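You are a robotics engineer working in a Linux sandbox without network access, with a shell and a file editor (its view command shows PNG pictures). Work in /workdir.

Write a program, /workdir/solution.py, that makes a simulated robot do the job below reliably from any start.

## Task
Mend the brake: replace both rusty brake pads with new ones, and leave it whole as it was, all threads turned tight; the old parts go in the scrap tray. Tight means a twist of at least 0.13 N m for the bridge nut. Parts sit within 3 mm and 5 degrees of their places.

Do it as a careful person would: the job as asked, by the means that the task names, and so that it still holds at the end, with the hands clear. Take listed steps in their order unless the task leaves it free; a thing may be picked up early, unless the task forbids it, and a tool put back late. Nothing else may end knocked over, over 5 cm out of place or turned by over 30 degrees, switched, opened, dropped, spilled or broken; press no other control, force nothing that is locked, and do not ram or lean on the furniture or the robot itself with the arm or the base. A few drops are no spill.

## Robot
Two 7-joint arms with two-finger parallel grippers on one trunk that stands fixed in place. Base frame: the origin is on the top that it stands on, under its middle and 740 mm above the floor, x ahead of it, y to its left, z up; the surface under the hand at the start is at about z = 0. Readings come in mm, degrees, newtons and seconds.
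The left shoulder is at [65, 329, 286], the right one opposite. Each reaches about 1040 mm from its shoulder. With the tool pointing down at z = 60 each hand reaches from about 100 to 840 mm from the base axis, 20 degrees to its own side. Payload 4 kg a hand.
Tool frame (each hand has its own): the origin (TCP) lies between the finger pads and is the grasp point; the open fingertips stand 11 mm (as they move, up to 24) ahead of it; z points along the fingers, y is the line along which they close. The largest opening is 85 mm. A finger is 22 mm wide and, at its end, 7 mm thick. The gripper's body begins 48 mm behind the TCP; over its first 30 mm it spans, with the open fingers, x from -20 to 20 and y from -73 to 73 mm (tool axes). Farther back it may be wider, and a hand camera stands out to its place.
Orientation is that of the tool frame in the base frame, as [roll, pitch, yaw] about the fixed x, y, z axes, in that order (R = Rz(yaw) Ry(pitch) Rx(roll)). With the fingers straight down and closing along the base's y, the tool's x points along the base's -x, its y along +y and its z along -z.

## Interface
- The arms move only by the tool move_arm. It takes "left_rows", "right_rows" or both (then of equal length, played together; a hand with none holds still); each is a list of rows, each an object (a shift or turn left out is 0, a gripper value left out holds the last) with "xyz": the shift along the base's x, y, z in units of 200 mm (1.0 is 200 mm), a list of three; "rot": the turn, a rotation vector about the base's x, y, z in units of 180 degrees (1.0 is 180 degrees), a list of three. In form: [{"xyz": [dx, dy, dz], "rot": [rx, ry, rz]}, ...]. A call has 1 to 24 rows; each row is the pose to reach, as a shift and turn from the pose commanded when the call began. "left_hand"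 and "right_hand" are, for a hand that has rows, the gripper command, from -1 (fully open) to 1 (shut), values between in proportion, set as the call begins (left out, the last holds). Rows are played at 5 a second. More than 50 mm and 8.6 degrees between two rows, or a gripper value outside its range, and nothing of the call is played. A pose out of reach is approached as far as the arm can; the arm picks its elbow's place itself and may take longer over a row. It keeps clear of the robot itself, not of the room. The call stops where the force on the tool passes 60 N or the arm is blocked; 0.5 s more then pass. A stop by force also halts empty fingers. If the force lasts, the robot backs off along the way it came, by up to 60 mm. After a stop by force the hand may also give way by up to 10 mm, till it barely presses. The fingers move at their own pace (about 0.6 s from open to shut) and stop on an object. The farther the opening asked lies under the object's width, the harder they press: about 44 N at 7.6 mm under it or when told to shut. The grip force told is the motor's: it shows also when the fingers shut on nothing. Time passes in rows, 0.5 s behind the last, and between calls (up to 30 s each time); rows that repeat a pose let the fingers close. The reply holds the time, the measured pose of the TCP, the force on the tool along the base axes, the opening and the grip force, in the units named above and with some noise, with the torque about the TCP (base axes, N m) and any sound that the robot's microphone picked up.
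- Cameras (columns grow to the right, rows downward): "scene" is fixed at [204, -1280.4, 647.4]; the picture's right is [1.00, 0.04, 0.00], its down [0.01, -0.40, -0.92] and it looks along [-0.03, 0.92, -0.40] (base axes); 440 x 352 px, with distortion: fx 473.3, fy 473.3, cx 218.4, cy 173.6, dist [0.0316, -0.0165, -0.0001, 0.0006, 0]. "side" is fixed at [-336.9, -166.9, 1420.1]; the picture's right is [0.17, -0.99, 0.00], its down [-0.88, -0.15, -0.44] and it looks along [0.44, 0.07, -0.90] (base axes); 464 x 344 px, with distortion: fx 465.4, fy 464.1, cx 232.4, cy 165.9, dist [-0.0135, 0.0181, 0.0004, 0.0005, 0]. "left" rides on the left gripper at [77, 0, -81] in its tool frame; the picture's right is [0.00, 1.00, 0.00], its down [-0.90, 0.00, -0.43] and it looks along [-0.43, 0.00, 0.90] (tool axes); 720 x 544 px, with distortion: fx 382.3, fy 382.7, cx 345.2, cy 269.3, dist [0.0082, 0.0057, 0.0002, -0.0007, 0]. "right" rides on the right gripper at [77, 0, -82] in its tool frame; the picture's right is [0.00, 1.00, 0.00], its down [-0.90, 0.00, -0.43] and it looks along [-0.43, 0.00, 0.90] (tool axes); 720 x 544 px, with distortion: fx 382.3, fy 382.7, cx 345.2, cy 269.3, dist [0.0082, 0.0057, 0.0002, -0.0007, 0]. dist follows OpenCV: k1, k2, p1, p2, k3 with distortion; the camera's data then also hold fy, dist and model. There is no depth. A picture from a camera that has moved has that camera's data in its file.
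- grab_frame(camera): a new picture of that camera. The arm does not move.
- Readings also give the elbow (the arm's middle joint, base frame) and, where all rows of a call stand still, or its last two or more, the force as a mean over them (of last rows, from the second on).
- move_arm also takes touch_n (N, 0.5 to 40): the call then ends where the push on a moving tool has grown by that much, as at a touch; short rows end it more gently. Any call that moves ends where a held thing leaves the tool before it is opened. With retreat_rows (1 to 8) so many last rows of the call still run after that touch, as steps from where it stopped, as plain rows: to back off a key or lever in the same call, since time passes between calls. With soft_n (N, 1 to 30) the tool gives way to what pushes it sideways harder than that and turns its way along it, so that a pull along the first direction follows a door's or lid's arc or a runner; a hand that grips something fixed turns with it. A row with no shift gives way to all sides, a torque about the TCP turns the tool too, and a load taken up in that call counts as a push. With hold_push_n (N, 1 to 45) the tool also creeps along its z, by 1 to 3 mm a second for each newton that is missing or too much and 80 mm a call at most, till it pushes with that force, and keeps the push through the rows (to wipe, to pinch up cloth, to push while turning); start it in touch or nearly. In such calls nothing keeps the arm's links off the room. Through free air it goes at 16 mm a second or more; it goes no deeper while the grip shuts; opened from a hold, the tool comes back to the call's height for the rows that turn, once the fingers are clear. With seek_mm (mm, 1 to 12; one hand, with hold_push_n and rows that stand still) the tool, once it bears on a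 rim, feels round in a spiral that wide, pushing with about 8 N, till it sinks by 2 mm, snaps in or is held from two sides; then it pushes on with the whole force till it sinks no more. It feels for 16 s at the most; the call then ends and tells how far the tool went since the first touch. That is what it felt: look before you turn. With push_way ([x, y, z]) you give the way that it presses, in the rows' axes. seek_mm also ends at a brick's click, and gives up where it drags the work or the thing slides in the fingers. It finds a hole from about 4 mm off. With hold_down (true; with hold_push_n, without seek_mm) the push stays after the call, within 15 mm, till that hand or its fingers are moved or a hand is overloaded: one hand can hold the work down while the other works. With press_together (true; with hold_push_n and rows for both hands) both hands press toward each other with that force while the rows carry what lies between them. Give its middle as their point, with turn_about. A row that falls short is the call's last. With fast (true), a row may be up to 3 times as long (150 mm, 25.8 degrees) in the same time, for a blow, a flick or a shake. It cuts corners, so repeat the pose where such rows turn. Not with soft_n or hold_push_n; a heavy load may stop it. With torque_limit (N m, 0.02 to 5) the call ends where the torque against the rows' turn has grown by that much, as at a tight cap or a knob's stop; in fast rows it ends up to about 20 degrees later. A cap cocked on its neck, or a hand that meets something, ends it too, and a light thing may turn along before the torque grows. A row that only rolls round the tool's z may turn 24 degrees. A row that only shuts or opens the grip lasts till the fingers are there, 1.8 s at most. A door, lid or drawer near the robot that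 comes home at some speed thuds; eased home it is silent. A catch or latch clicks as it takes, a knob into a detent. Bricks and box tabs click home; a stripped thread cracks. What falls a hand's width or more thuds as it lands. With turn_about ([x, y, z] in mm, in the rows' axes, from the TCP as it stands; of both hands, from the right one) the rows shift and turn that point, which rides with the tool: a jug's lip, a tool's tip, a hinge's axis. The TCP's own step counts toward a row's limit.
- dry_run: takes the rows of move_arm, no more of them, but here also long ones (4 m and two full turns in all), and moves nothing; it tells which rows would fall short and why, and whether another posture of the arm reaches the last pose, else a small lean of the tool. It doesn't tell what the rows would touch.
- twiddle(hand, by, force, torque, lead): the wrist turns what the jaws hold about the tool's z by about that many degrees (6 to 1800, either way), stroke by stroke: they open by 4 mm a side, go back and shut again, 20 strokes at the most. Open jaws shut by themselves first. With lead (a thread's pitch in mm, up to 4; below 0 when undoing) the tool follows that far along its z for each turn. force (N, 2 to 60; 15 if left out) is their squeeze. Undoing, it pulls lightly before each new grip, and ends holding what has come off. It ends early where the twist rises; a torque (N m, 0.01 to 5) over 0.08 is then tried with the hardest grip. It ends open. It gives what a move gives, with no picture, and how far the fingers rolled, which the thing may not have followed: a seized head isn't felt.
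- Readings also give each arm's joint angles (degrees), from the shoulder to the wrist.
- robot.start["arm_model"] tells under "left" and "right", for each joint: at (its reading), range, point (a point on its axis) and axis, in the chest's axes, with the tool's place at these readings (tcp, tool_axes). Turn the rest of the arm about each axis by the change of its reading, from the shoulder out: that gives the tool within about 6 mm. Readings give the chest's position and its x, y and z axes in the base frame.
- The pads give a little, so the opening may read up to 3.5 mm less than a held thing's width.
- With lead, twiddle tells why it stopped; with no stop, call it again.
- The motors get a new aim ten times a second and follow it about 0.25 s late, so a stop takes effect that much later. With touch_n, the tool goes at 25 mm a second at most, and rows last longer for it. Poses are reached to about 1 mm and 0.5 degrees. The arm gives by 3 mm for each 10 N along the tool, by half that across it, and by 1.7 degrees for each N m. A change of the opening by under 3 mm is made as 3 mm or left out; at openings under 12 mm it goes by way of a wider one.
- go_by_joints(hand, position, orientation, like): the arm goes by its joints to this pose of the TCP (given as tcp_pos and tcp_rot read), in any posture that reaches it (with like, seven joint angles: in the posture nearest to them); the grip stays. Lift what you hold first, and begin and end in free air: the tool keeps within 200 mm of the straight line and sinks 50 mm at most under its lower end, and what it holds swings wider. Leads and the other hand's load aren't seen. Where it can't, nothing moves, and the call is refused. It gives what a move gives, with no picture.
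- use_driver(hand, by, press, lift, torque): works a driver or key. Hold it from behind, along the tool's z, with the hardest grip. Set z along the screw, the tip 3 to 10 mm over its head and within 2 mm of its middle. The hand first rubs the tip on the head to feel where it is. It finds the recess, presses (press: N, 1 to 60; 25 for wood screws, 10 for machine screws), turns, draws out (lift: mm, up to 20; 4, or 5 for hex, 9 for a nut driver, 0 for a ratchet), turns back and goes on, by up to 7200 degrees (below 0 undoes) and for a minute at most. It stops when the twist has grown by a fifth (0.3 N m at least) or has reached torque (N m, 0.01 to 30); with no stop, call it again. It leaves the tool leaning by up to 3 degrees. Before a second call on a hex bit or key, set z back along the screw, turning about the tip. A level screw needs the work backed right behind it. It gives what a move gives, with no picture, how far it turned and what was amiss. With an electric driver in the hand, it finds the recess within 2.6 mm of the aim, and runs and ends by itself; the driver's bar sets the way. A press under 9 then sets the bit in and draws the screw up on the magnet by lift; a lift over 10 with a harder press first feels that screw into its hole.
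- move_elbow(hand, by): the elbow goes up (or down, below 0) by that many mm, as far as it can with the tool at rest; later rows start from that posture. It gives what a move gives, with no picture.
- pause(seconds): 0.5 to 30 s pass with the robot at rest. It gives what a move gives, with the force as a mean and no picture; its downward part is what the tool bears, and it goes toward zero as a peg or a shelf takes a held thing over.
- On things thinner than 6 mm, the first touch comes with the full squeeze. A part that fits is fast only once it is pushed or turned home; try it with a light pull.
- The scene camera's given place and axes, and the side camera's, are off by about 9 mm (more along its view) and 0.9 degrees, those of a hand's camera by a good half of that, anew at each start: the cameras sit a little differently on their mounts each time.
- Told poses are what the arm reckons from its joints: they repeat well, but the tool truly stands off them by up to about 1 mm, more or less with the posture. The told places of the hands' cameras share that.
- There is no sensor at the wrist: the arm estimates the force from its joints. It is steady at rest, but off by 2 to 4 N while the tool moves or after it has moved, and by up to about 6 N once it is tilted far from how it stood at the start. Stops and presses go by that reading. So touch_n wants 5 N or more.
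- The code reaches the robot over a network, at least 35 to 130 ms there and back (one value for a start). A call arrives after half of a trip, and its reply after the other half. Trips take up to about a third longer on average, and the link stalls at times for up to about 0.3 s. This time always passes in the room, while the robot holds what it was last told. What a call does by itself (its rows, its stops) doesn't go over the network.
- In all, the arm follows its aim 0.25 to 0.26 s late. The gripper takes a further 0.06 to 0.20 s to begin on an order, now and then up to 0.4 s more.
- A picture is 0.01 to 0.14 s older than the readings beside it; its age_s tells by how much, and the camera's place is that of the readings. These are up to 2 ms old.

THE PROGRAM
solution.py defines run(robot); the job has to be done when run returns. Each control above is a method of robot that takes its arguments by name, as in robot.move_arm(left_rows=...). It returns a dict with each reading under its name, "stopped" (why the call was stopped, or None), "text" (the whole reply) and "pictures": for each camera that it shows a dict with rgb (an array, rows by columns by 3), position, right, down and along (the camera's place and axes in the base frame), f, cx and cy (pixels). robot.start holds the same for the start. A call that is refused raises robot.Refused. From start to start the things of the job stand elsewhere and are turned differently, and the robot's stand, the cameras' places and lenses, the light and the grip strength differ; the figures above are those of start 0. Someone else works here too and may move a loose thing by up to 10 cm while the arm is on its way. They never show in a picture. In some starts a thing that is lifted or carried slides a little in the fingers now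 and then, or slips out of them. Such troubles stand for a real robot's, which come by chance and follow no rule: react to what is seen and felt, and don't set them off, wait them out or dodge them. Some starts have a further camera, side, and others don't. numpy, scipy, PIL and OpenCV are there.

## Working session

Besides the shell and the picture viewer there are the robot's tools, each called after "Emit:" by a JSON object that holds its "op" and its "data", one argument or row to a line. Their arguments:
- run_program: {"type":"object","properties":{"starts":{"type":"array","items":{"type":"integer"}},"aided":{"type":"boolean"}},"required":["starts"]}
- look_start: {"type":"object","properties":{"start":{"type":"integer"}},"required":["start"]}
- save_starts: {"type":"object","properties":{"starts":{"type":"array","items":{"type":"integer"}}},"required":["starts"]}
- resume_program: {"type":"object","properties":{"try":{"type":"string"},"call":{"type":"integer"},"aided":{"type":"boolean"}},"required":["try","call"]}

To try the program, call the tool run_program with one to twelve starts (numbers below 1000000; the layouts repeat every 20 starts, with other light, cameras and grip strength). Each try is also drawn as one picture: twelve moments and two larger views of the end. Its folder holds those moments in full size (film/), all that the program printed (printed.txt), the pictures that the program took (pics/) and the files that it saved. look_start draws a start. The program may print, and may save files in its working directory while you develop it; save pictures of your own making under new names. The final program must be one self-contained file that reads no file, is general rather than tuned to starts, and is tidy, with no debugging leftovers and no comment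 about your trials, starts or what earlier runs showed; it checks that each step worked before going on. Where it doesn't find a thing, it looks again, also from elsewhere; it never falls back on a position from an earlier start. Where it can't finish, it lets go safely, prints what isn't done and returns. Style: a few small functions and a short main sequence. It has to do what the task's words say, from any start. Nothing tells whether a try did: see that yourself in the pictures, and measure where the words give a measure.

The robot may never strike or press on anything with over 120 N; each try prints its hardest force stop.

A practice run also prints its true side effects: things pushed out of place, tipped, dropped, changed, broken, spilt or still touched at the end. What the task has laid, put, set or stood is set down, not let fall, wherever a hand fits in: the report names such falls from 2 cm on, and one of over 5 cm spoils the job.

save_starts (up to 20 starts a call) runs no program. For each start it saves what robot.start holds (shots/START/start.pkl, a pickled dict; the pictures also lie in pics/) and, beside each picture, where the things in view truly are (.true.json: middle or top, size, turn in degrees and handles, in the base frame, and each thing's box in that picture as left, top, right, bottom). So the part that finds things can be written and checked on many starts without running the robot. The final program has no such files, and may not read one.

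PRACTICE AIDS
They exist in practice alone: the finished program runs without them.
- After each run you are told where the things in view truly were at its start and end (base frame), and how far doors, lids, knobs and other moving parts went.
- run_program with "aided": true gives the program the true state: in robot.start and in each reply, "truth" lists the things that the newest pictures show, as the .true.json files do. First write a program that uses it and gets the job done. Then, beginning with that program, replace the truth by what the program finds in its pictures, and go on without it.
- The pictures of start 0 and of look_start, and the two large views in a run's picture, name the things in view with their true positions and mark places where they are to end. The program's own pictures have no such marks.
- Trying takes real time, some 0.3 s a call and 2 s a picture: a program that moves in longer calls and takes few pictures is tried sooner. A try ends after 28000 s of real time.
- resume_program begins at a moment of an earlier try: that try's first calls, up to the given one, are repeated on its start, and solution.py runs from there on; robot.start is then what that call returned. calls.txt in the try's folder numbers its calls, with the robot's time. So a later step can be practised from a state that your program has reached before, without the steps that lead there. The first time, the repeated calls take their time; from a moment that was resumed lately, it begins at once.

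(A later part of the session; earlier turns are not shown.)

```bash
cd /workdir && cat build.sh && cat src/a_geom.py src/b_shapes.py src/c_fit.py
```

```text
cd /workdir; cat src/[a-f]_*.py > final.py; if [ "$1" = final ]; then cp final.py solution.py; else cat final.py src/z_dev.py > solution.py; fi; python3 -c "import ast;ast.parse(open('solution.py').read())"; wc -l solution.py
"""Mend the brake: strip the caliper, swap both pads, and build it up again.

Lengths are in mm and angles in degrees. Poses are 4 x 4 matrices. The brake's
frame lies on the table between the studs, x along the bridge, y toward the
bracket. A part's frame lies in the middle of its underside.
"""
import itertools

import cv2
import numpy as np
from scipy.ndimage import map_coordinates
from scipy.spatial import ConvexHull
from scipy.spatial.transform import Rotation

inv, norm = np.linalg.inv, np.linalg.norm


class Trouble(Exception):
    """A step did not work."""


# ---------------------------------------------------------------- poses

def wrap(angle, period=360):
    return (angle + period / 2) % period - period / 2


def moved(step):
    """The pose for a shift and a rotation vector, six numbers."""
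    pose = np.eye(4)
    pose[:3, :3] = cv2.Rodrigues(np.radians(np.array(step[3:], float)))[0]
    pose[:3, 3] = step[:3]
    return pose


def step_of(pose):
    return np.r_[pose[:3, 3], Rotation.from_matrix(pose[:3, :3]).as_rotvec(degrees=True)]


def at(x=0, y=0, z=0, yaw=0):
    return moved((x, y, z, 0, 0, yaw))


def tool(x, y, z, heading=0, lean=0):
    """The tool pointing down, its camera toward heading, leaning about its closing line."""
    return at(x, y, z, heading) @ moved((0, 0, 0, 180, 0, 0)) @ moved((0, 0, 0, 0, lean, 0))


def nudged(pose, frame, step):
    """The pose after a step that is given in another frame's axes."""
    return frame @ moved(step) @ inv(frame) @ pose


def above(pose, height):
    return at(z=height) @ pose


def yaw_of(pose):
    return np.degrees(np.arctan2(pose[1, 0], pose[0, 0]))


def heading_of(pose):
    return np.degrees(np.arctan2(pose[0, 1], -pose[1, 1]))


def apart(a, b):
    return norm(a[:2, 3] - b[:2, 3])


def place(pose, points):
    return np.asarray(points, float) @ pose[:3, :3].T + pose[:3, 3]


# ---------------------------------------------------------------- shapes

RED, BLUE, YELLOW = (1, -.5, -.5), (-.8, 0, .8), (.4, .4, -.8)
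DARK, NOT_RED, ANY = (-.4, -.4, -.4), (-1, .5, .5), (0, 0, 0)


class Solid:
    """A convex piece. Its outline is sought where the tint falls off; with no tint it only hides."""

    def __init__(self, points, tint=None):
        self.points, self.tint = np.array(points, float), tint
        self.flat = np.ptp(self.points, axis=0).min() == 0
        self.planes = None if self.flat else np.unique(ConvexHull(self.points).equations.round(4), axis=0)


def box(xs, ys, zs):
    return list(itertools.product(xs, ys, zs))


def ring(radius, z, x=0, y=0, sides=20):
    return [(x + radius * np.sin(a), y + radius * np.cos(a), z) for a in np.arange(sides) * 2 * np.pi / sides]


def gripper_shape(opening):
    w = opening / 2
    tip = np.sqrt(57.15 ** 2 - (w - 5) ** 2) - 32.1
    return [Solid(np.array(points) * (1, side, 1)) for side in (-1, 1) for points in (
        box((-11, 11), (w, w + 7), (tip, tip - 38)) + box((-8, 8), [w + 16], (tip - 8, tip - 38)),
        box((-14, 14), (w + 2, w + 25), [tip - 33]) + box((-20, 20), (5, 75), [-60]))]


def pad_shape(tint):
    return [Solid(box((-30, 30), (-7, -2), (0, 40)), tint), Solid(box((-12, 12), (-7, -2), (40, 68)), tint),
            Solid(box((-27, 27), (-2, 7), (2, 38)), ANY)]


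STUDS = (-47, 47)
STAND = [Solid(box((-61.5, 61.5), (-41.3, 41.3), (104, 153.8)), RED),
         Solid(box((-30.8, 30.8), (-19.6, 19.6), [154]), NOT_RED),
         Solid(box((-110.2, 110.2), (-70.2, 80.2), (0, 7.5)), DARK),
         Solid(box((-41, 41), (42, 56), (0, 140))),
         *[Solid(ring(4, 154, x) + ring(4, 179, x) + ring(3.3, 180, x), ANY) for x in STUDS]]
BRIDGE = [Solid(box((-62, 62), (-11, 11), (0, 12)), DARK), *[Solid(ring(5, 12, x), ANY) for x in STUDS]]
CLIP = [Solid(box((-78, 78), (-10, 10), (0, 2)), ANY),
        *[Solid(box((s * 76, s * 78), (-10, 10), (0, 20)), ANY) for s in (-1, 1)],
        *[Solid(ring(5, 2, x), ANY) for x in STUDS]]
NUT = [Solid(ring(9.9, 21, sides=6), ANY), Solid(ring(9.9, 0, sides=6) + ring(9.9, 21, sides=6), ANY)]
TRAY = [Solid([p for x, y, _ in box((-75, 75), (-55, 55), [0])
               for p in ring(10, 35, x, y, 8) + ring(5, 0, x, y, 8)], YELLOW)]


def grip(x, y, floor, heading, lean=0):
    """The tool's pose on a part, with the lowest corner of its fingers at the height floor."""
    slant = np.radians(abs(lean))
    return tool(x, y, floor + 11 * (np.cos(slant) + np.sin(slant)), heading, lean) @ at(z=-13)


class Part:
    """A thing of the job. It lies on the table (no holder), sits on the stand, or rides in a hand."""

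    def __init__(self, name, shape, coloured, period, grips=(), width=0, opening=0, floor=0):
        self.name, self.shape, self.coloured, self.period = name, shape, shape[:coloured], period
        self.grips, self.width, self.opening, self.floor = grips, width, opening, floor
        self.holder, self.offset, self.lost = None, None, False

    @property
    def pose(self):
        return self.offset if self.holder is None else self.holder.pose @ self.offset

    def put(self, pose, holder=None):
        self.holder, self.offset = holder, pose if holder is None else inv(holder.pose) @ pose

    def turns(self, pose):
        """All poses in which the part looks as it does in this one."""
        return [pose @ at(yaw=yaw) for yaw in range(0, 360, self.period)]


def make_nut():
    return Part('bridge nut', NUT, 1, 60, [grip(0, 0, 4, h) for h in range(30, 360, 60)], 17, 27)


def make_pad(name, tint, coloured, floor):
    grips = [grip(0, -4.5, 47, h, lean) for h in (0, 180) for lean in (0, -15, 15, -30, 30)]
    return Part(name, pad_shape(tint), coloured, 360, grips, 5, 18, floor)


# ---------------------------------------------------------------- fitting shapes to pictures

class View:
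    """A picture of a hand camera, with the tool's pose and the things that may hide others."""

    def __init__(self, picture, arm):
        self.rgb = cv2.GaussianBlur(picture['rgb'].astype(np.float32), (0, 0), 0.8)
        self.focus = np.array([picture['f'], picture.get('fy', picture['f'])])
        self.centre = np.array([picture['cx'], picture['cy']])
        self.dist = np.array(picture.get('dist', np.zeros(5)), float)
        self.arm, self.tool = arm, arm.pose
        self.hiders = [(gripper_shape(arm.opening), self.tool)]

    @property
    def camera(self):
        return self.tool @ self.arm.mount

    def project(self, points, camera=None):
        p = place(inv(self.camera if camera is None else camera), points)
        x, y = p[:, :2].T / np.maximum(p[:, 2], 1)
        k1, k2, p1, p2 = self.dist[:4]
        rr = np.minimum(x * x + y * y, 4)
        gain = 1 + k1 * rr + k2 * rr * rr + 2 * (p1 * y + p2 * x)
        return np.c_[x * gain + p2 * rr, y * gain + p1 * rr] * self.focus + self.centre

    def on_level(self, pixels, z):
        """Where the rays through these pixels meet the height z."""
        matrix = np.c_[np.diag([*self.focus, 0])[:, :2], [*self.centre, 1]]
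        flat = cv2.undistortPoints(np.array(pixels, float).reshape(-1, 1, 2), matrix, self.dist)[:, 0]
        rays, eye = np.c_[flat, np.ones(len(flat))] @ self.camera[:3, :3].T, self.camera[:3, 3]
        return eye + rays * ((z - eye[2]) / np.minimum(rays[:, 2], -1e-3))[:, None]

    def shows(self, pixels, margin=3):
        return np.all((pixels > margin) & (pixels < np.array(self.rgb.shape[1::-1]) - 1 - margin), axis=-1)

    def colours(self, pixels):
        where = np.moveaxis(pixels, -1, 0)[::-1]
        return np.stack([map_coordinates(self.rgb[..., c], where, order=1, mode='nearest') for c in range(3)], -1)

    def hidden(self, points, solids, pose, margin):
        points, eye = place(inv(pose), points), place(inv(pose), self.camera[:3, 3])
        result = np.zeros(len(points), bool)
        for planes in (s.planes for s in solids if not s.flat):
            start = points @ planes[:, :3].T + planes[:, 3] - margin
            slope = (eye - points) @ planes[:, :3].T + 1e-9
            enter = np.where(slope < 0, -start / slope, 0).max(1).clip(0)
            result |= enter < np.where(slope > 0, -start / slope, 1).min(1).clip(None, 1)
        return result

    def outline(self, shape, pose):
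        """The shape's visible outline: points in its own frame, outward normals in the picture, tints."""
        found = []
        for solid in (s for s in shape if s.tint is not None):
            pixels = self.project(place(pose, solid.points))
            loop = cv2.convexHull(pixels.astype(np.float32), returnPoints=False)[:, 0]
            sides = np.roll(pixels[loop], -1, 0) - pixels[loop]
            lengths = norm(sides, axis=1) + 1e-9
            count = int(np.clip(lengths.sum() / 3, 8, 160))
            along = (np.arange(count) + .5) * lengths.sum() / count
            i = np.searchsorted(lengths.cumsum(), along)
            share = ((lengths.cumsum()[i] - along) / lengths[i])[:, None]
            points = solid.points[loop[i]] * share + solid.points[np.roll(loop, -1)[i]] * (1 - share)
            world = place(pose, points)
            seen = self.shows(self.project(world))
            seen &= ~self.hidden(world, [s for s in shape if s is not solid], pose, -.2 if solid.flat else .2)
            nearer = world + (self.camera[:3, 3] - world) * .015
            for solids, where in self.hiders:
                seen &= ~self.hidden(nearer, solids, where, .8)
            normals = sides[i][:, ::-1] * (1, -1) / lengths[i, None]
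            found.append(np.c_[points, normals, np.tile(solid.tint, (count, 1))][seen])
        return np.split(np.vstack(found), (3, 5), axis=1)

    def contrast(self, pixels, normals, tints, gap=1.0):
        """How sharply the tint falls off across the outline at these pixels."""
        fall = self.colours(pixels - gap * normals) - self.colours(pixels + gap * normals)
        return np.where(tints.any(-1), (fall * tints).sum(-1), norm(fall, axis=-1) * .6)

    def edges(self, shape, pose, reach):
        """Outline points with the edge found within reach pixels of each, and how clear it is."""
        points, normals, tints = self.outline(shape, pose)
        offsets = np.arange(-reach - .5, reach + .6, .5)
        pixels = self.project(place(pose, points))
        rise = self.contrast(pixels[:, None] + offsets[:, None] * normals[:, None], normals[:, None], tints[:, None])
        before, here, after = rise[:, :-2], rise[:, 1:-1], rise[:, 2:]
        clear = np.where((here >= before) & (here > after), saturate(here), 0)
        i, k = np.arange(len(points)), (clear * np.exp(-.5 * (offsets[1:-1] / reach) ** 2)).argmax(1)
        shift = offsets[k + 1] + (.25 * (after - before) / (2 * here - before - after + 1e-6))[i, k].clip(-.25, .25)
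        return points, normals, pixels + shift[:, None] * normals, clear[i, k]


def saturate(contrast):
    return np.maximum(contrast - 4, 0) / (np.maximum(contrast - 4, 0) + 8)


def sweep(view, shape, pose, frame, spans):
    """The pose, within these spans of the frame's axes, whose outline lies best on edges."""
    points, normals, tints = (a[::1 + len(a) // 120] for a in view.outline(shape, pose))
    if len(points) < 8:
        return pose
    pixels, spans = view.project(place(pose, points)), np.array(spans)
    free = np.flatnonzero(spans)
    rates = np.array([view.project(place(nudged(pose, frame, np.eye(6)[k]), points)) - pixels for k in free])
    counts = (np.abs(rates).mean(1).max(1) * spans[free] / 1.5).clip(1, 8).astype(int)
    steps = np.array(list(itertools.product(*[np.linspace(-1, 1, 2 * n + 1) for n in counts])))
    scores = saturate(view.contrast(pixels + np.tensordot(steps * spans[free], rates, 1), normals, tints, 1.5))
    best = np.zeros(6)
    best[free] = steps[(scores.mean(1) - .03 * (steps ** 2).sum(1)).argmax()]
    return nudged(pose, frame, best * spans)


def fit(views, shape, pose, frame, spread, mount_spread=(0,) * 6, starts=None):
    """Refine a pose, and the camera's mount if asked; give it with the share of the outline that lies on edges."""
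    arm = views[0].arm
    scale, origin, mount = np.r_[spread, mount_spread], pose, arm.mount
    free, state = np.flatnonzero(scale), np.zeros(12)

    def misses(state):
        where, camera = nudged(origin, frame, state[:6]), mount @ moved(state[6:])
        return np.concatenate([((view.project(place(where, points), view.tool @ camera) - edge) * normals).sum(1)
                               for view, (points, normals, edge, _) in zip(views, matches)])

    for reach in (4, 4, 3, 2):
        matches = [view.edges(shape, start, reach) for view, start in zip(views, starts or [pose] * len(views))]
        clear = np.concatenate([match[3] for match in matches])
        if len(clear) < 12:
            return pose, 0.
        miss, change = misses(state), np.zeros(len(free))
        rates = np.array([(misses(state + .05 * np.eye(12)[k]) - miss) / .05 for k in free]).T
        for width in np.geomspace(40 if starts else reach, reach / 4, 7):
            weighted = rates.T * clear / (1 + ((miss + rates @ change) / width) ** 2) ** 2 / 4
            change = -np.linalg.solve(weighted @ rates + np.diag(scale[free] ** -2.),
                                      weighted @ miss + state[free] / scale[free] ** 2)
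        state[free] += change
        pose, arm.mount, starts = nudged(origin, frame, state[:6]), mount @ moved(state[6:]), None
    return pose, np.sum((np.abs(misses(state)) < 1) & (clear > .3)) / (len(clear) + 10)
```

```bash
cd /workdir && cat src/d_find.py src/e_arm.py
```

```text
# ---------------------------------------------------------------- finding things by their colour

def colour_mask(view, tint):
    """Which pixels have this tint; for any other than red, blue and yellow: which aren't the table's green."""
    r, g, b = np.moveaxis(cv2.GaussianBlur(view.rgb, (0, 0), 1) + 2, -1, 0)
    if tint == RED:
        return (g < .68 * r) & (np.abs(g - b) < .13 * r) & (r > 45)
    if tint == BLUE:
        return (r < .76 * b) & (g < .85 * b) & (b > 35)
    if tint == YELLOW:
        return (b < .47 * g) & (g > .6 * r) & (g > 45)
    chroma = np.dstack([r / g, b / g])
    greenish = (chroma[..., 0] < .96) & (chroma[..., 1] < .98) & (g > 50)
    table = np.median(chroma[greenish], 0) if greenish.sum() > 500 else np.array([.86, .85])
    off = chroma - table
    return (off @ (.7, .3) > .075) | (np.abs(off @ (.3, -.7)) > .15) | (g < 25)


def paint(canvas, polygons, value):
    for pixels in polygons:
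        cv2.fillConvexPoly(canvas, cv2.convexHull((pixels * 16).astype(np.int32)), value, shift=4)
    return canvas


def stencil(view, solids, pose, scale):
    """Weights that reward colour on the solids and punish it round them, and their corner in the scaled picture."""
    hulls = [view.project(place(pose, s.points)) * scale for s in solids]
    corner = np.floor(np.vstack(hulls).min(0)) - 6
    size = (np.vstack(hulls).max(0) - corner + 7).astype(int).clip(13, 200)
    inside = paint(np.zeros(size[::-1], np.float32), [hull - corner for hull in hulls], 1)
    rim = cv2.dilate(inside, np.ones((9, 9))) - cv2.dilate(inside, np.ones((3, 3)))
    return inside / max(inside.sum(), 1) - rim / max(rim.sum(), 1), corner.astype(int)


def guesses(view, solids, rests):
    """Rough poses of the solids with their scores, one for each patch of their colour and way to rest."""
    mask = colour_mask(view, solids[0].tint).astype(np.float32)
    paint(mask, [view.project(place(pose, s.points)) for shape, pose in view.hiders for s in shape], .5)
    patches = cv2.morphologyEx((mask == 1).astype(np.uint8), cv2.MORPH_CLOSE, np.ones((3, 3)))
    _, _, stats, centres = cv2.connectedComponentsWithStats(patches)
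    points = np.vstack([s.points for s in solids])
    middle, size = (points.min(0) + points.max(0)) / 2, np.ptp(points, axis=0).max()
    found = []
    for turns in rests:
        level = place(turns[0], middle)[2]
        for stat, spot in zip(stats[1:], view.on_level(centres, level)[1:]):
            span = size * view.focus[0] / norm(spot - view.camera[:3, 3])
            if not .3 < stat[2:4].max() / span < 3 or stat[4] < max(20, span ** 2 / 50):
                continue
            scale = min(1, 60 / span)
            small = cv2.resize(mask, None, fx=scale, fy=scale, interpolation=cv2.INTER_AREA)
            small, reach, tried = np.pad(small, 300, constant_values=.5), int(span * scale * .6), []
            for turn in turns:
                pose = at(*(spot - place(turn, middle))[:2]) @ turn
                weights, corner = stencil(view, solids, pose, scale)
                (left, top), (rows, cols) = (corner + 300 - reach).clip(0, np.array(small.shape[::-1]) - 300), weights.shape
                area = small[top:top + rows + 2 * reach, left:left + cols + 2 * reach]
                _, score, _, offset = cv2.minMaxLoc(cv2.matchTemplate(area, weights, cv2.TM_CCORR))
                pixel = view.project([spot]) + (np.array(offset) - reach) / scale
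                tried.append((score, at(*(view.on_level(pixel, level)[0] - spot)[:2]) @ pose))
            found.append(max(tried, key=lambda t: t[0]))
    return sorted(found, key=lambda t: -t[0])


# ---------------------------------------------------------------- moving an arm

PITCH, STROKE, TIGHT = 1.25, 240, .13


class Arm:
    def __init__(self, robot, side, readings):
        self.robot, self.side, self.readings = robot, side, readings
        self.sign = 1 if side == 'left' else -1
        self.shoulder = np.add(readings['arm_model'][side]['point'][1], readings['chest position'])
        picture, camera = readings['pictures'][side], np.eye(4)
        camera[:3] = np.column_stack([picture[key] for key in ('right', 'down', 'along', 'position')])
        self.mount = inv(self.pose) @ moved(step_of(camera))
        self.calibrated, self.resting, self.load = False, False, None

    def read(self, name):
        return np.array(self.readings[f'{self.side}_{name}'], float)

    @property
    def pose(self):
        return moved(np.r_[self.read('tcp_pos'), Rotation.from_euler('xyz', self.read('tcp_rot'), True).as_rotvec(True)])

    @property
    def opening(self):
        return float(self.read('gripper_width'))

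    def look(self):
        return View(self.robot.grab_frame(camera=self.side)['pictures'][self.side], self)

    def bearing(self, pose):
        x, y = place(pose, (0, 0, -309))[:2] - self.shoulder[:2]
        return np.degrees(np.arctan2(y, x))

    def twist(self, pose):
        """How far the wrist is rolled from the middle of its range in this pose."""
        return wrap(heading_of(pose) - self.bearing(pose))

    def strain(self, pose):
        """How awkward a pose is for this arm; infinite where it is out of reach."""
        wrist, twist = place(pose, (0, 0, -309)) - self.shoulder, abs(self.twist(pose))
        if not 245 < norm(wrist) < 728 or norm(wrist[:2]) < 150:
            return np.inf
        return max(0, norm(wrist) - 690) + max(0, 270 - norm(wrist[:2])) + max(twist / 20, twist - 115)

    def path(self, goals, stride=48, swing=8.2):
        """Poses along straight lines through the goals, turning the way that the wrist has room for."""
        start, poses = self.pose, []
        rolled = -self.sign * self.read('joint angles')[6]
        twist = rolled + wrap(self.twist(start) - rolled)
        for goal in goals:
            turn = wrap(heading_of(goal) - heading_of(start))
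            twist += turn - wrap(self.bearing(goal) - self.bearing(start))
            if abs(twist) > 185 and norm(goal[:3] - start[:3]) > 1 and (abs(turn) > 12 or apart(goal, start) > 60):
                turn, twist = turn - 360 * np.sign(twist), twist - 360 * np.sign(twist)
            shift, lean = goal[:3, 3] - start[:3, 3], step_of(at(yaw=-turn) @ goal @ inv(start))[3:]
            count = int(max(norm(shift) / stride, np.hypot(turn, norm(lean)) / swing)) + 1
            for share in np.arange(1, count + 1) / count:
                poses.append(at(yaw=turn * share) @ moved(np.r_[0, 0, 0, lean * share]) @ start)
                poses[-1][:3, 3] = start[:3, 3] + shift * share
            start = goal
        return poses

    def steps_to(self, poses):
        here = self.pose
        return [np.r_[pose[:3, 3] - here[:3, 3], step_of(pose @ inv(here))[3:]] for pose in poses]

    def rows(self, steps):
        return {f'{self.side}_rows': [{'xyz': (s[:3] / 200).tolist(), 'rot': (s[3:] / 180).tolist()} for s in steps]}

    def play(self, steps, opening=None, **limits):
        """Play one call. Tells whether it was stopped; raises if the load is lost."""
        if opening is not None:
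            limits[f'{self.side}_hand'] = float(np.clip(1 - 2 * opening / 85, -1, 1))
        self.readings.update(self.robot.move_arm(**self.rows(steps), **limits))
        stopped = self.readings['stopped']
        if self.load and (self.opening < self.load.width / 2 or 'left the tool' in (stopped or '')):
            part, self.load = self.load, None
            part.put(part.pose)
            part.lost = True
            raise Trouble(f'the {part.name} slipped out of the fingers')
        return bool(stopped)

    def reaches(self, goals):
        rows = self.rows(self.steps_to(self.path(goals, 400, 60)))
        try:
            return 'every row is in reach' in self.robot.dry_run(**rows)['text']
        except self.robot.Refused:
            return False

    def go(self, *goals, opening=None):
        poses = self.path(goals)
        while poses:
            now, poses = poses[:21], poses[21:]
            stopped = self.play(self.steps_to(now), opening)
            miss = self.steps_to(now[-1:])[0]
            if stopped or norm(miss[:3]) > 4 or norm(miss[3:]) > 3:
                raise Trouble(f'the {self.side} arm did not get to {now[-1][:3, 3].round()}')

    def route(self, start, goal, hang):
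        """Up, across over everything on the table, and down."""
        if apart(start, goal) < 15 and abs(wrap(heading_of(start) - heading_of(goal))) < 15:
            return [goal]
        height = 205 + hang
        return [above(pose, height - pose[2, 3]) for pose in (start, goal) if pose[2, 3] < height - 2] + [goal]

    def travel(self, goal, opening=None):
        hang = self.pose[2, 3] - self.load.pose[2, 3] if self.load else 25
        self.go(*self.route(self.pose, goal, hang), opening=opening)

    def shift(self, rise=0., turn=0., stride=45, wait=0, hold=0, **options):
        """Move along and about the vertical, standing still for some rows before or after."""
        count = int(max(abs(rise) / stride, abs(turn) / 23.5)) + 1
        shares = [0] * wait + list(np.arange(1, count + 1) / count) + [1] * hold
        return self.play([share * np.array([0, 0, rise, 0, 0, turn]) for share in shares], **options)

    def feel_to(self, height, force, stride=4):
        """Move up or down to this height of the TCP, or till something stops it twice. Gives the way left."""
        for _ in range(5):
            before = self.pose[2, 3]
            self.shift(height - before, stride=max(stride, abs(height - before) / 23), touch_n=force)
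            if abs(self.pose[2, 3] - height) < 1.5 or abs(self.pose[2, 3] - before) < 1:
                break
        return abs(height - self.pose[2, 3])

    def grip(self, opening):
        self.shift(opening=opening)
        return self.opening

    def rise(self, height):
        if self.pose[2, 3] < height - 2:
            self.go(above(self.pose, height - self.pose[2, 3]))

    def unwind(self):
        """Go by the joints to a plain posture, high over the table."""
        self.rise(380)
        try:
            self.readings.update(self.robot.go_by_joints(
                hand=self.side, position=[330, self.sign * 60, 440], orientation=[180, 0, -self.sign * 45],
                like=[45, 10, 0, 70, 0, 100, 0]))
        except self.robot.Refused as refusal:
            print(refusal)

    def fold(self, resting):
        """Swing the hand over its own shoulder, out of the other arm's way or back to the table."""
        way = [tool(x, self.sign * y, 460, self.sign * 40) for x, y in ((290, 220), (130, 400), (-150, 640))]
        if resting and not self.resting:
            self.rise(400)
            self.go(at(*way[0][:3, 3] - self.pose[:3, 3]) @ self.pose, *way)
        elif self.resting and not resting:
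            self.go(*way[1::-1])
        self.resting = resting
```

```bash
cd /workdir && cat src/f_job.py
```

```text
# ---------------------------------------------------------------- the bench: seeing and handling its parts

LEVEL = (3, 3, .5, 0, 0, 4)
GOOD = .45


class Bench:
    def __init__(self, robot):
        readings = dict(robot.start)
        self.arms = [Arm(robot, side, readings) for side in ('left', 'right')]
        self.arm = None
        self.stand, self.tray = Part('brake', STAND, 1, 360), Part('scrap tray', TRAY, 1, 180)
        self.nuts = [make_nut(), make_nut()]
        self.bridge = Part('bridge', BRIDGE, 1, 180, [grip(-27, 0, 2, 0), grip(27, 0, 2, 180)], 22, 34)
        self.clip = Part('clip', CLIP, 3, 180, [grip(-74, 0, 1.3, 0), grip(74, 0, 1.3, 180)], 20, 34)
        self.old_pads = [make_pad('rusty pad', ANY, 3, 0) for _ in range(2)]
        self.new_pads = [make_pad('new pad', BLUE, 2, 8) for _ in range(2)]
        self.parts = [self.stand, self.tray, self.bridge, self.clip, *self.nuts, *self.old_pads, *self.new_pads]

    # ------------------------------------------------------------ seeing

    def hide(self, view, part):
        """Tell a view what else is known to be there, besides this part."""
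        view.hiders[1:] = [(p.shape, p.pose) for p in self.parts
                           if p is not part and p is not self.tray and p.offset is not None and not p.lost]

    def match(self, view, part, pose, spans=(5, 5, 0, 0, 0, 4), spread=LEVEL, frame=None):
        """Fit a part near a pose; gives the pose and how well it fits."""
        self.hide(view, part)
        frame = at(*pose[:3, 3], yaw_of(pose)) if frame is None else frame
        return fit([view], part.shape, sweep(view, part.shape, pose, frame, spans), frame, spread)

    def track(self, view, part):
        """Update the pose of a part from a view, if it still lies about where it did."""
        seated = part.holder is self.stand
        if seated and not self.track(view, self.stand):
            return False
        if part.period == 60:
            slack = .01 if seated else 4
            pose, quality = max((self.match(view, part, part.pose @ at(yaw=yaw), (slack, slack, 0, 0, 0, 10),
                                            (slack, slack, .4, 0, 0, 20)) for yaw in (0, -20, 20)), key=lambda m: m[1])
        else:
            pose, quality = self.match(view, part, part.pose)
        if quality > GOOD and (part.period == 60 or not seated):
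            part.put(pose, part.holder)
        part.lost = quality < GOOD and not seated
        return not part.lost

    def track_load(self, view):
        """Update how the carried part sits in the fingers, down which it may have slid."""
        arm, part = self.arm, self.arm.load
        frame = at(*arm.pose[:3, 3], heading_of(arm.pose))
        if part.period == 60:
            spans, spread = (0, 0, 2, 0, 0, 0), (0, 0, 2, 0, 0, 0)
        else:
            spans, spread = (2, 0, 2, 0, 4, 0), (1, .3, 2, .3, 3, .3)
        fits = [self.match(view, part, above(part.pose, -slide), spans, spread, frame) for slide in (0, 4, 8, 12, 16)]
        pose, quality = max(fits, key=lambda m: m[1] + .1 * (m is fits[0]))
        if quality > GOOD:
            part.put(pose, arm)

    def search(self, view, part):
        """Look for a part all over a view. Gives the likeliest pose and a score, over 1 for a sure find."""
        self.hide(view, part)
        view.hiders[1:] = view.hiders[1:] if part is not self.stand else []
        rests = [[at(z=part.floor, yaw=yaw) for yaw in range(0, part.period, 10)]]
        found = [(0, None)]
        for score, guess in guesses(view, part.coloured, rests)[:4]:
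            if score > (.55 if part.shape[0].tint in (ANY, DARK) else .2):
                middle = part.coloured[0].points.mean(0)
                for pose in (guess, guess @ at(*2 * middle[:2], 0, 180))[:1 + (part.period == 360)]:
                    spread = (3, 3, .5 if self.arm.calibrated else 5, 0, 0, 5)
                    pose, quality = self.match(view, part, pose, (5, 5, 0, 0, 0, 8), spread)
                    found.append((quality + score, pose))
        return max(found, key=lambda f: f[0])

    def look_down(self, point, height, heading=None):
        """A view from over a point of the table, or from as near to it as the arm gets with ease."""
        arm = self.arm
        out = point[:2] - arm.shoulder[:2]
        x, y = arm.shoulder[:2] + out * np.clip(norm(out), 270, 650 - max(0, height - 200) / 2) / norm(out)
        if heading is None:
            heading = min((yaw_of(self.stand.pose) + h for h in (0, 180)), key=lambda h: abs(arm.twist(tool(x, y, height, h))))
        arm.travel(tool(x, y, height, heading), None if arm.load else 85)
        return arm.look()

    def locate(self, part):
        """Find a part: where it was last, else from higher up, else from other places over the table."""
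        centre = self.stand.pose
        places = [(place(centre, (x, y, 0)), 400) for x, y in ((230, 0), (-170, 80), (0, 0), (250, -100), (-250, 200))]
        if part is self.tray:
            places.insert(0, places.pop(1))
        if part.offset is not None:
            places = [(part.pose[:3, 3], 280), (part.pose[:3, 3], 400)] + places
        arms = [self.arm] + [arm for arm in self.arms if arm is not self.arm and not self.arm.load]
        for arm, (point, height) in itertools.product(arms, places):
            self.use(arm)
            view = self.look_down(point, height)
            if part.offset is not None and self.track(view, part):
                return
            score, pose = self.search(view, part)
            if score > .6:
                score, pose = self.search(self.look_down(pose[:3, 3], 240), part)
            if score > 1:
                part.put(pose)
                part.lost = False
                return
        raise Trouble(f'the {part.name} is nowhere to be seen')

    def find_brake(self):
        arm = self.arm
        for x, y, heading in ((290, 20, 0), (260, 0, -90), (250, -150, -45), (280, 180, -45)):
            arm.travel(tool(x, y, 450, heading), 85)
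            score, pose = self.search(arm.look(), self.stand)
            if score > .85:
                self.stand.put(pose)
                for part, seat in ((self.clip, CLIP_SEAT), (self.bridge, BRIDGE_SEAT),
                                   *zip(self.nuts, NUT_SEATS), *zip(self.old_pads, PAD_SEATS)):
                    part.put(self.stand.pose @ seat, self.stand)
                return
        raise Trouble('the brake is nowhere to be seen')

    def calibrate(self):
        """Learn how the hand's camera sits on its mount, from views of the brake all round."""
        arm, stand = self.arm, self.stand
        views, starts = [], []
        spots = [stand.pose @ at(yaw=h) @ tool(-25, 0, 275) for h in range(0, 360, 90)]
        spots = sorted(sorted(spots, key=arm.strain)[:3], key=arm.twist, reverse=arm.twist(arm.pose) > 0)
        for spot in [above(spots[0], 110)] + spots:
            arm.travel(spot, 85)
            view = arm.look()
            view.hiders[1:] = [(p.shape, p.pose) for p in self.parts if p.holder is stand]
            rough = sweep(view, STAND, stand.pose, stand.pose, (16, 16, 0, 0, 0, 0))
            views.append(view)
            starts.append(self.match(view, stand, rough, (4, 4, 0, 0, 0, 2), (5, 5, 6, 1, 1, 2), above(stand.pose, 154))[0])
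        flat, told = at(*stand.pose[:2, 3], 0, yaw_of(stand.pose)), arm.mount
        pose, quality = fit(views, STAND, flat, flat, (20, 20, 0, 0, 0, 5), (5, 5, 6, 1, 1, 1), starts)
        if quality < .6:
            arm.mount = told
            raise Trouble(f'the views of the {arm.side} camera do not agree')
        stand.put(pose)
        arm.calibrated = True

    def use(self, arm):
        """Make this the working arm, the other resting."""
        if arm is not self.arm:
            self.arms[1 - self.arms.index(arm)].fold(True)
            self.arm = arm
            arm.fold(False)
            arm.unwind()
        if self.stand.offset is None:
            self.find_brake()
        if not arm.calibrated:
            self.calibrate()

    def free_spots(self, part):
        """Places behind the brake where the part can be set down with room for the hand, the best first."""
        view = self.look_down(place(self.stand.pose, (-120, 150, 0)), 420)
        grid = np.mgrid[-450:150:5, 0:500:5, 0:1].reshape(3, -1).T
        pixels = view.project(place(self.stand.pose, grid))
        cols, rows = np.where(view.shows(pixels)[:, None], pixels, 0).astype(int).T
        taken = ((colour_mask(view, ANY)[rows, cols]) | ~view.shows(pixels)).reshape(120, 100).astype(np.uint8)
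        _, labels, stats, _ = cv2.connectedComponentsWithStats(taken)
        low, tall = (5 * cv2.distanceTransform((~mask).astype(np.uint8), cv2.DIST_L2, 5)
                     for mask in (taken > 0, (taken > 0) & (stats[labels, 4] > 200)))
        half = int(part.shape[0].points[:, 0].max() / 5)
        spots = []
        for i, j in itertools.product(range(20, 90, 2), range(20, 64, 2)):
            along = slice(i - half, i + half + 1)
            room = 3 * min(low[along, j].min(), 50) + min(tall[along, j].min(), 100)
            spots.append((room - .05 * norm(grid[100 * i + j]), self.stand.pose @ at(*grid[100 * i + j])))
        return [pose for _, pose in sorted(spots, key=lambda s: -s[0])[:4]]

    # ------------------------------------------------------------ handling

    def choose(self, part, goals, grips=None):
        """The grip and goal that strain least among those that an arm can carry out; that arm is put to work."""
        def cost(arm, hold, goal):
            lean = np.degrees(np.arccos(min(1, -(part.pose @ hold)[2, 2])))
            return arm.strain(part.pose @ hold) + arm.strain(goal @ hold) + lean + 40 * (arm is not self.arm)

        ranked = [(arm, sorted(((cost(arm, hold, goal), hold, goal) for hold in grips or part.grips for goal in goals),
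                               key=lambda option: option[0])) for arm in self.arms]
        for arm, options in sorted(ranked, key=lambda r: r[1][0][0]):
            for _, hold, goal in (option for option in options[:12] if option[0] < np.inf):
                self.use(arm)
                start, end = part.pose @ hold, goal @ hold
                if arm.reaches(arm.route(arm.pose, start, 25) + arm.route(start, end, hold[2, 3])):
                    return hold, goal
        raise Trouble(f'no arm reaches the {part.name}')

    def take(self, part, hold):
        """Come down on a part, looking again on the way, and shut the fingers on it."""
        arm = self.arm
        for height in (110, 40):
            arm.travel(above(part.pose @ hold, height), part.opening)
            if not self.track(arm.look(), part):
                raise Trouble(f'the {part.name} is not where it was')
        goal = part.pose @ hold
        arm.go(above(goal, 30))
        if arm.feel_to(goal[2, 3], 10, 5) > 2:
            raise Trouble(f'the fingers met something at the {part.name}')
        arm.go(goal)
        if abs(arm.grip(0) - part.width + .2) > 1.2:
            raise Trouble(f'the fingers did not shut squarely on the {part.name}')

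    def lift(self, part, height):
        arm = self.arm
        part.put(part.pose, arm)
        arm.load = part
        if arm.feel_to(arm.pose[2, 3] + height, 15, 5) > 3:
            raise Trouble(f'the {part.name} does not come free')

    def release(self, part, holder=None):
        arm = self.arm
        arm.load = None
        part.put(part.pose, holder)
        arm.grip(part.opening)
        arm.shift(50)

    def set_down(self, part, goal):
        arm = self.arm
        target = goal @ inv(part.offset)
        arm.travel(above(target, 60))
        self.track_load(arm.look())
        target = goal @ inv(part.offset)
        arm.go(above(target, 22))
        arm.feel_to(target[2, 3] - 6, 5)
        if arm.pose[2, 3] > target[2, 3] + 19:
            raise Trouble(f'something is in the way of the {part.name}')
        self.release(part)
        part.put(goal)

    def aim(self, part, seat, height):
        """Hold a part straight over its seat, going by how both lie in the picture."""
        arm = self.arm
        for gap in (22, 5):
            arm.travel(above(self.stand.pose @ seat @ inv(part.offset), height + gap))
            view = arm.look()
            if not self.track(view, self.stand):
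                raise Trouble('the brake is not where it was')
            self.track_load(view)
        for _ in range(2):
            arm.go(above(self.stand.pose @ seat @ inv(part.offset), height + 3))

    def insert(self, part, seat, depth):
        """Lower a held part by this depth into its seat on the brake."""
        arm = self.arm
        for _ in range(3):
            self.aim(part, seat, depth)
            home = (self.stand.pose @ seat @ inv(part.offset))[2, 3]
            arm.feel_to(home - 4, 6)
            if arm.pose[2, 3] > home + 2.5:
                arm.shift(hold=2, hold_push_n=8, seek_mm=3)
                arm.feel_to(home - 4, 6)
            if arm.pose[2, 3] < home + 2.5:
                return
            arm.feel_to(home + depth + 12, 15)
        raise Trouble(f'the {part.name} does not go into its seat')

    def recover(self):
        """After a trouble: let go of what isn't carried, and get clear."""
        arm = self.arm
        if not arm.load:
            arm.grip(max(arm.opening, 14) + 8)
        arm.feel_to(max(arm.pose[2, 3], 280), 20, 10)
        arm.unwind()
        if self.stand.lost:
            self.locate(self.stand)


# ---------------------------------------------------------------- the nuts

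def comes_away(arm):
    """Whether the nut in the fingers follows a light pull."""
    arm.shift(hold=2)
    before = arm.read('force')[2]
    arm.shift(3.5, hold=2)
    if before - arm.read('force')[2] < 4.5:
        return True
    arm.shift(-3.5)
    return False


def regrip(arm, nut, turn, rise=0):
    arm.shift(rise, turn, wait=4, opening=nut.opening)
    if arm.grip(0) < nut.width - 2:
        raise Trouble('the nut is gone from between the fingers')


def unscrew(arm, nut):
    for turned in range(STROKE, 14 * STROKE, STROKE):
        if arm.shift(PITCH * STROKE / 360, STROKE):
            raise Trouble('the nut does not turn')
        if turned > 2200 and comes_away(arm):
            return
        regrip(arm, nut, -STROKE)
    raise Trouble('the nut does not come off')


def tighten(arm, nut):
    """Turn on in small steps till the wrist feels well over the twist asked for."""
    arm.shift(hold=5, opening=nut.opening)
    arm.shift(hold=2)
    idle, twists = arm.read('wrist_torque')[2], [0]
    arm.grip(0)
    for _ in range(6):
        arm.shift(turn=-3)
        twists.append(arm.read('wrist_torque')[2] - idle)
        if min(twists[-2:]) > 2 * TIGHT:
            return True
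    return False


def screw_on(arm, nut, slide):
    start = heading_of(arm.pose)
    arm.shift(-1)
    for stroke in range(14):
        if arm.shift(-PITCH * STROKE / 360, -STROKE, torque_limit=.3) and tighten(arm, nut):
            if stroke < 7:
                raise Trouble('the nut jams before it is home')
            return
        if stroke == 1 and comes_away(arm):
            raise Trouble('the nut does not take the thread')
        regrip(arm, nut, 60 * min(5, (start - heading_of(arm.pose) + 30) % 360 // 60), -slide * (stroke == 0))
    raise Trouble('the nut does not come tight')


# ---------------------------------------------------------------- the job

NUT_SEATS = [at(x, 0, 168) for x in STUDS]
PAD_SEATS = [at(0, -12, 111), at(0, 12, 111, 180)]
CLIP_SEAT, BRIDGE_SEAT = at(z=154), at(z=156)


def take_off(bench, part, goals, depth):
    if part.lost:
        bench.locate(part)
    hold, goal = bench.choose(part, goals())
    bench.take(part, hold)
    bench.lift(part, depth + 12)
    bench.set_down(part, goal)


def remove_nut(bench, nut):
    spot = bench.free_spots(nut)[0]
    if nut.lost:
        bench.locate(nut)
    if nut.holder is None:
        return
    arm = bench.arm
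    bench.take(nut, min(nut.grips, key=lambda hold: abs(arm.twist(nut.pose @ hold) + STROKE / 2)))
    unscrew(arm, nut)
    hold = min(nut.grips, key=lambda hold: norm(step_of(inv(nut.pose @ hold) @ arm.pose)[3:]))
    nut.put(arm.pose @ inv(hold))
    bench.lift(nut, 15)
    bench.set_down(nut, min(nut.turns(spot), key=lambda goal: abs(arm.twist(goal @ hold) - 30)))


def park(bench, part):
    take_off(bench, part, lambda: [turn for spot in bench.free_spots(part) for turn in part.turns(spot)], 26)


def scrap(bench, pad):
    def goals():
        bench.locate(bench.tray)
        others = [p.pose for p in bench.old_pads if p is not pad]
        spots = [bench.tray.pose @ at(x, y, 4, yaw) for x in (-35, 35) for y in (-22, 22) for yaw in (0, 180)]
        return [spot for spot in spots if all(apart(spot, other) > 40 for other in others)]

    take_off(bench, pad, goals, 43)


def mount(bench, part, seat, depth):
    if part.offset is None or part.lost:
        bench.locate(part)
    if part.holder is not bench.stand:
        hold, goal = bench.choose(part, part.turns(bench.stand.pose @ seat))
        seat = min(part.turns(seat), key=lambda turn: norm(bench.stand.pose @ turn - goal))
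        bench.take(part, hold)
        bench.lift(part, 25)
        bench.insert(part, seat, depth)
        bench.release(part, bench.stand)
        part.put(bench.stand.pose @ seat, bench.stand)
    if not bench.track(bench.arm.look(), part):
        raise Trouble(f'the {part.name} is not in its seat')


def mount_nut(bench, nut, seat):
    if nut.lost:
        bench.locate(nut)
    arm, stud = bench.arm, bench.stand.pose @ seat
    hold = min(nut.grips, key=lambda hold: abs(arm.twist(nut.pose @ hold) - 30))
    bench.take(nut, hold)
    bench.lift(nut, 25)
    seat = seat @ at(z=7.5, yaw=arm.bearing(stud) + STROKE / 2 - heading_of(stud @ hold))
    bench.insert(nut, seat, 4.5)
    arm.load, slide = None, (inv(nut.offset) - hold)[2, 3]
    nut.put(nut.pose, bench.stand)
    screw_on(arm, nut, slide)
    nut.put(at(*stud[:3, 3], yaw_of(arm.pose @ inv(hold))))
    bench.release(nut, bench.stand)


def attempt(bench, step, *args):
    for tries_left in range(3, -1, -1):
        try:
            return step(bench, *args)
        except Trouble as trouble:
            print(f'{trouble}')
            bench.recover()
            if bench.arm.load:
                part = bench.arm.load
                bench.set_down(part, bench.free_spots(part)[0])
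            if not tries_left:
                raise


def run(robot):
    bench = Bench(robot)
    steps = [(Bench.use, bench.arms[0]),
             *[(remove_nut, nut) for nut in bench.nuts], (park, bench.bridge), (park, bench.clip),
             *[(scrap, pad) for pad in bench.old_pads],
             *[(mount, pad, seat, 43) for pad, seat in zip(bench.new_pads, PAD_SEATS)],
             (Bench.use, bench.arms[0]),
             (mount, bench.clip, CLIP_SEAT, 26), (mount, bench.bridge, BRIDGE_SEAT, 24),
             *[(mount_nut, nut, seat) for nut, seat in zip(bench.nuts, NUT_SEATS)]]
    try:
        for step in steps:
            attempt(bench, *step)
        bench.look_down(bench.stand.pose[:3, 3], 300)
        print('done')
    except Trouble as trouble:
        print('not done:', trouble)
```

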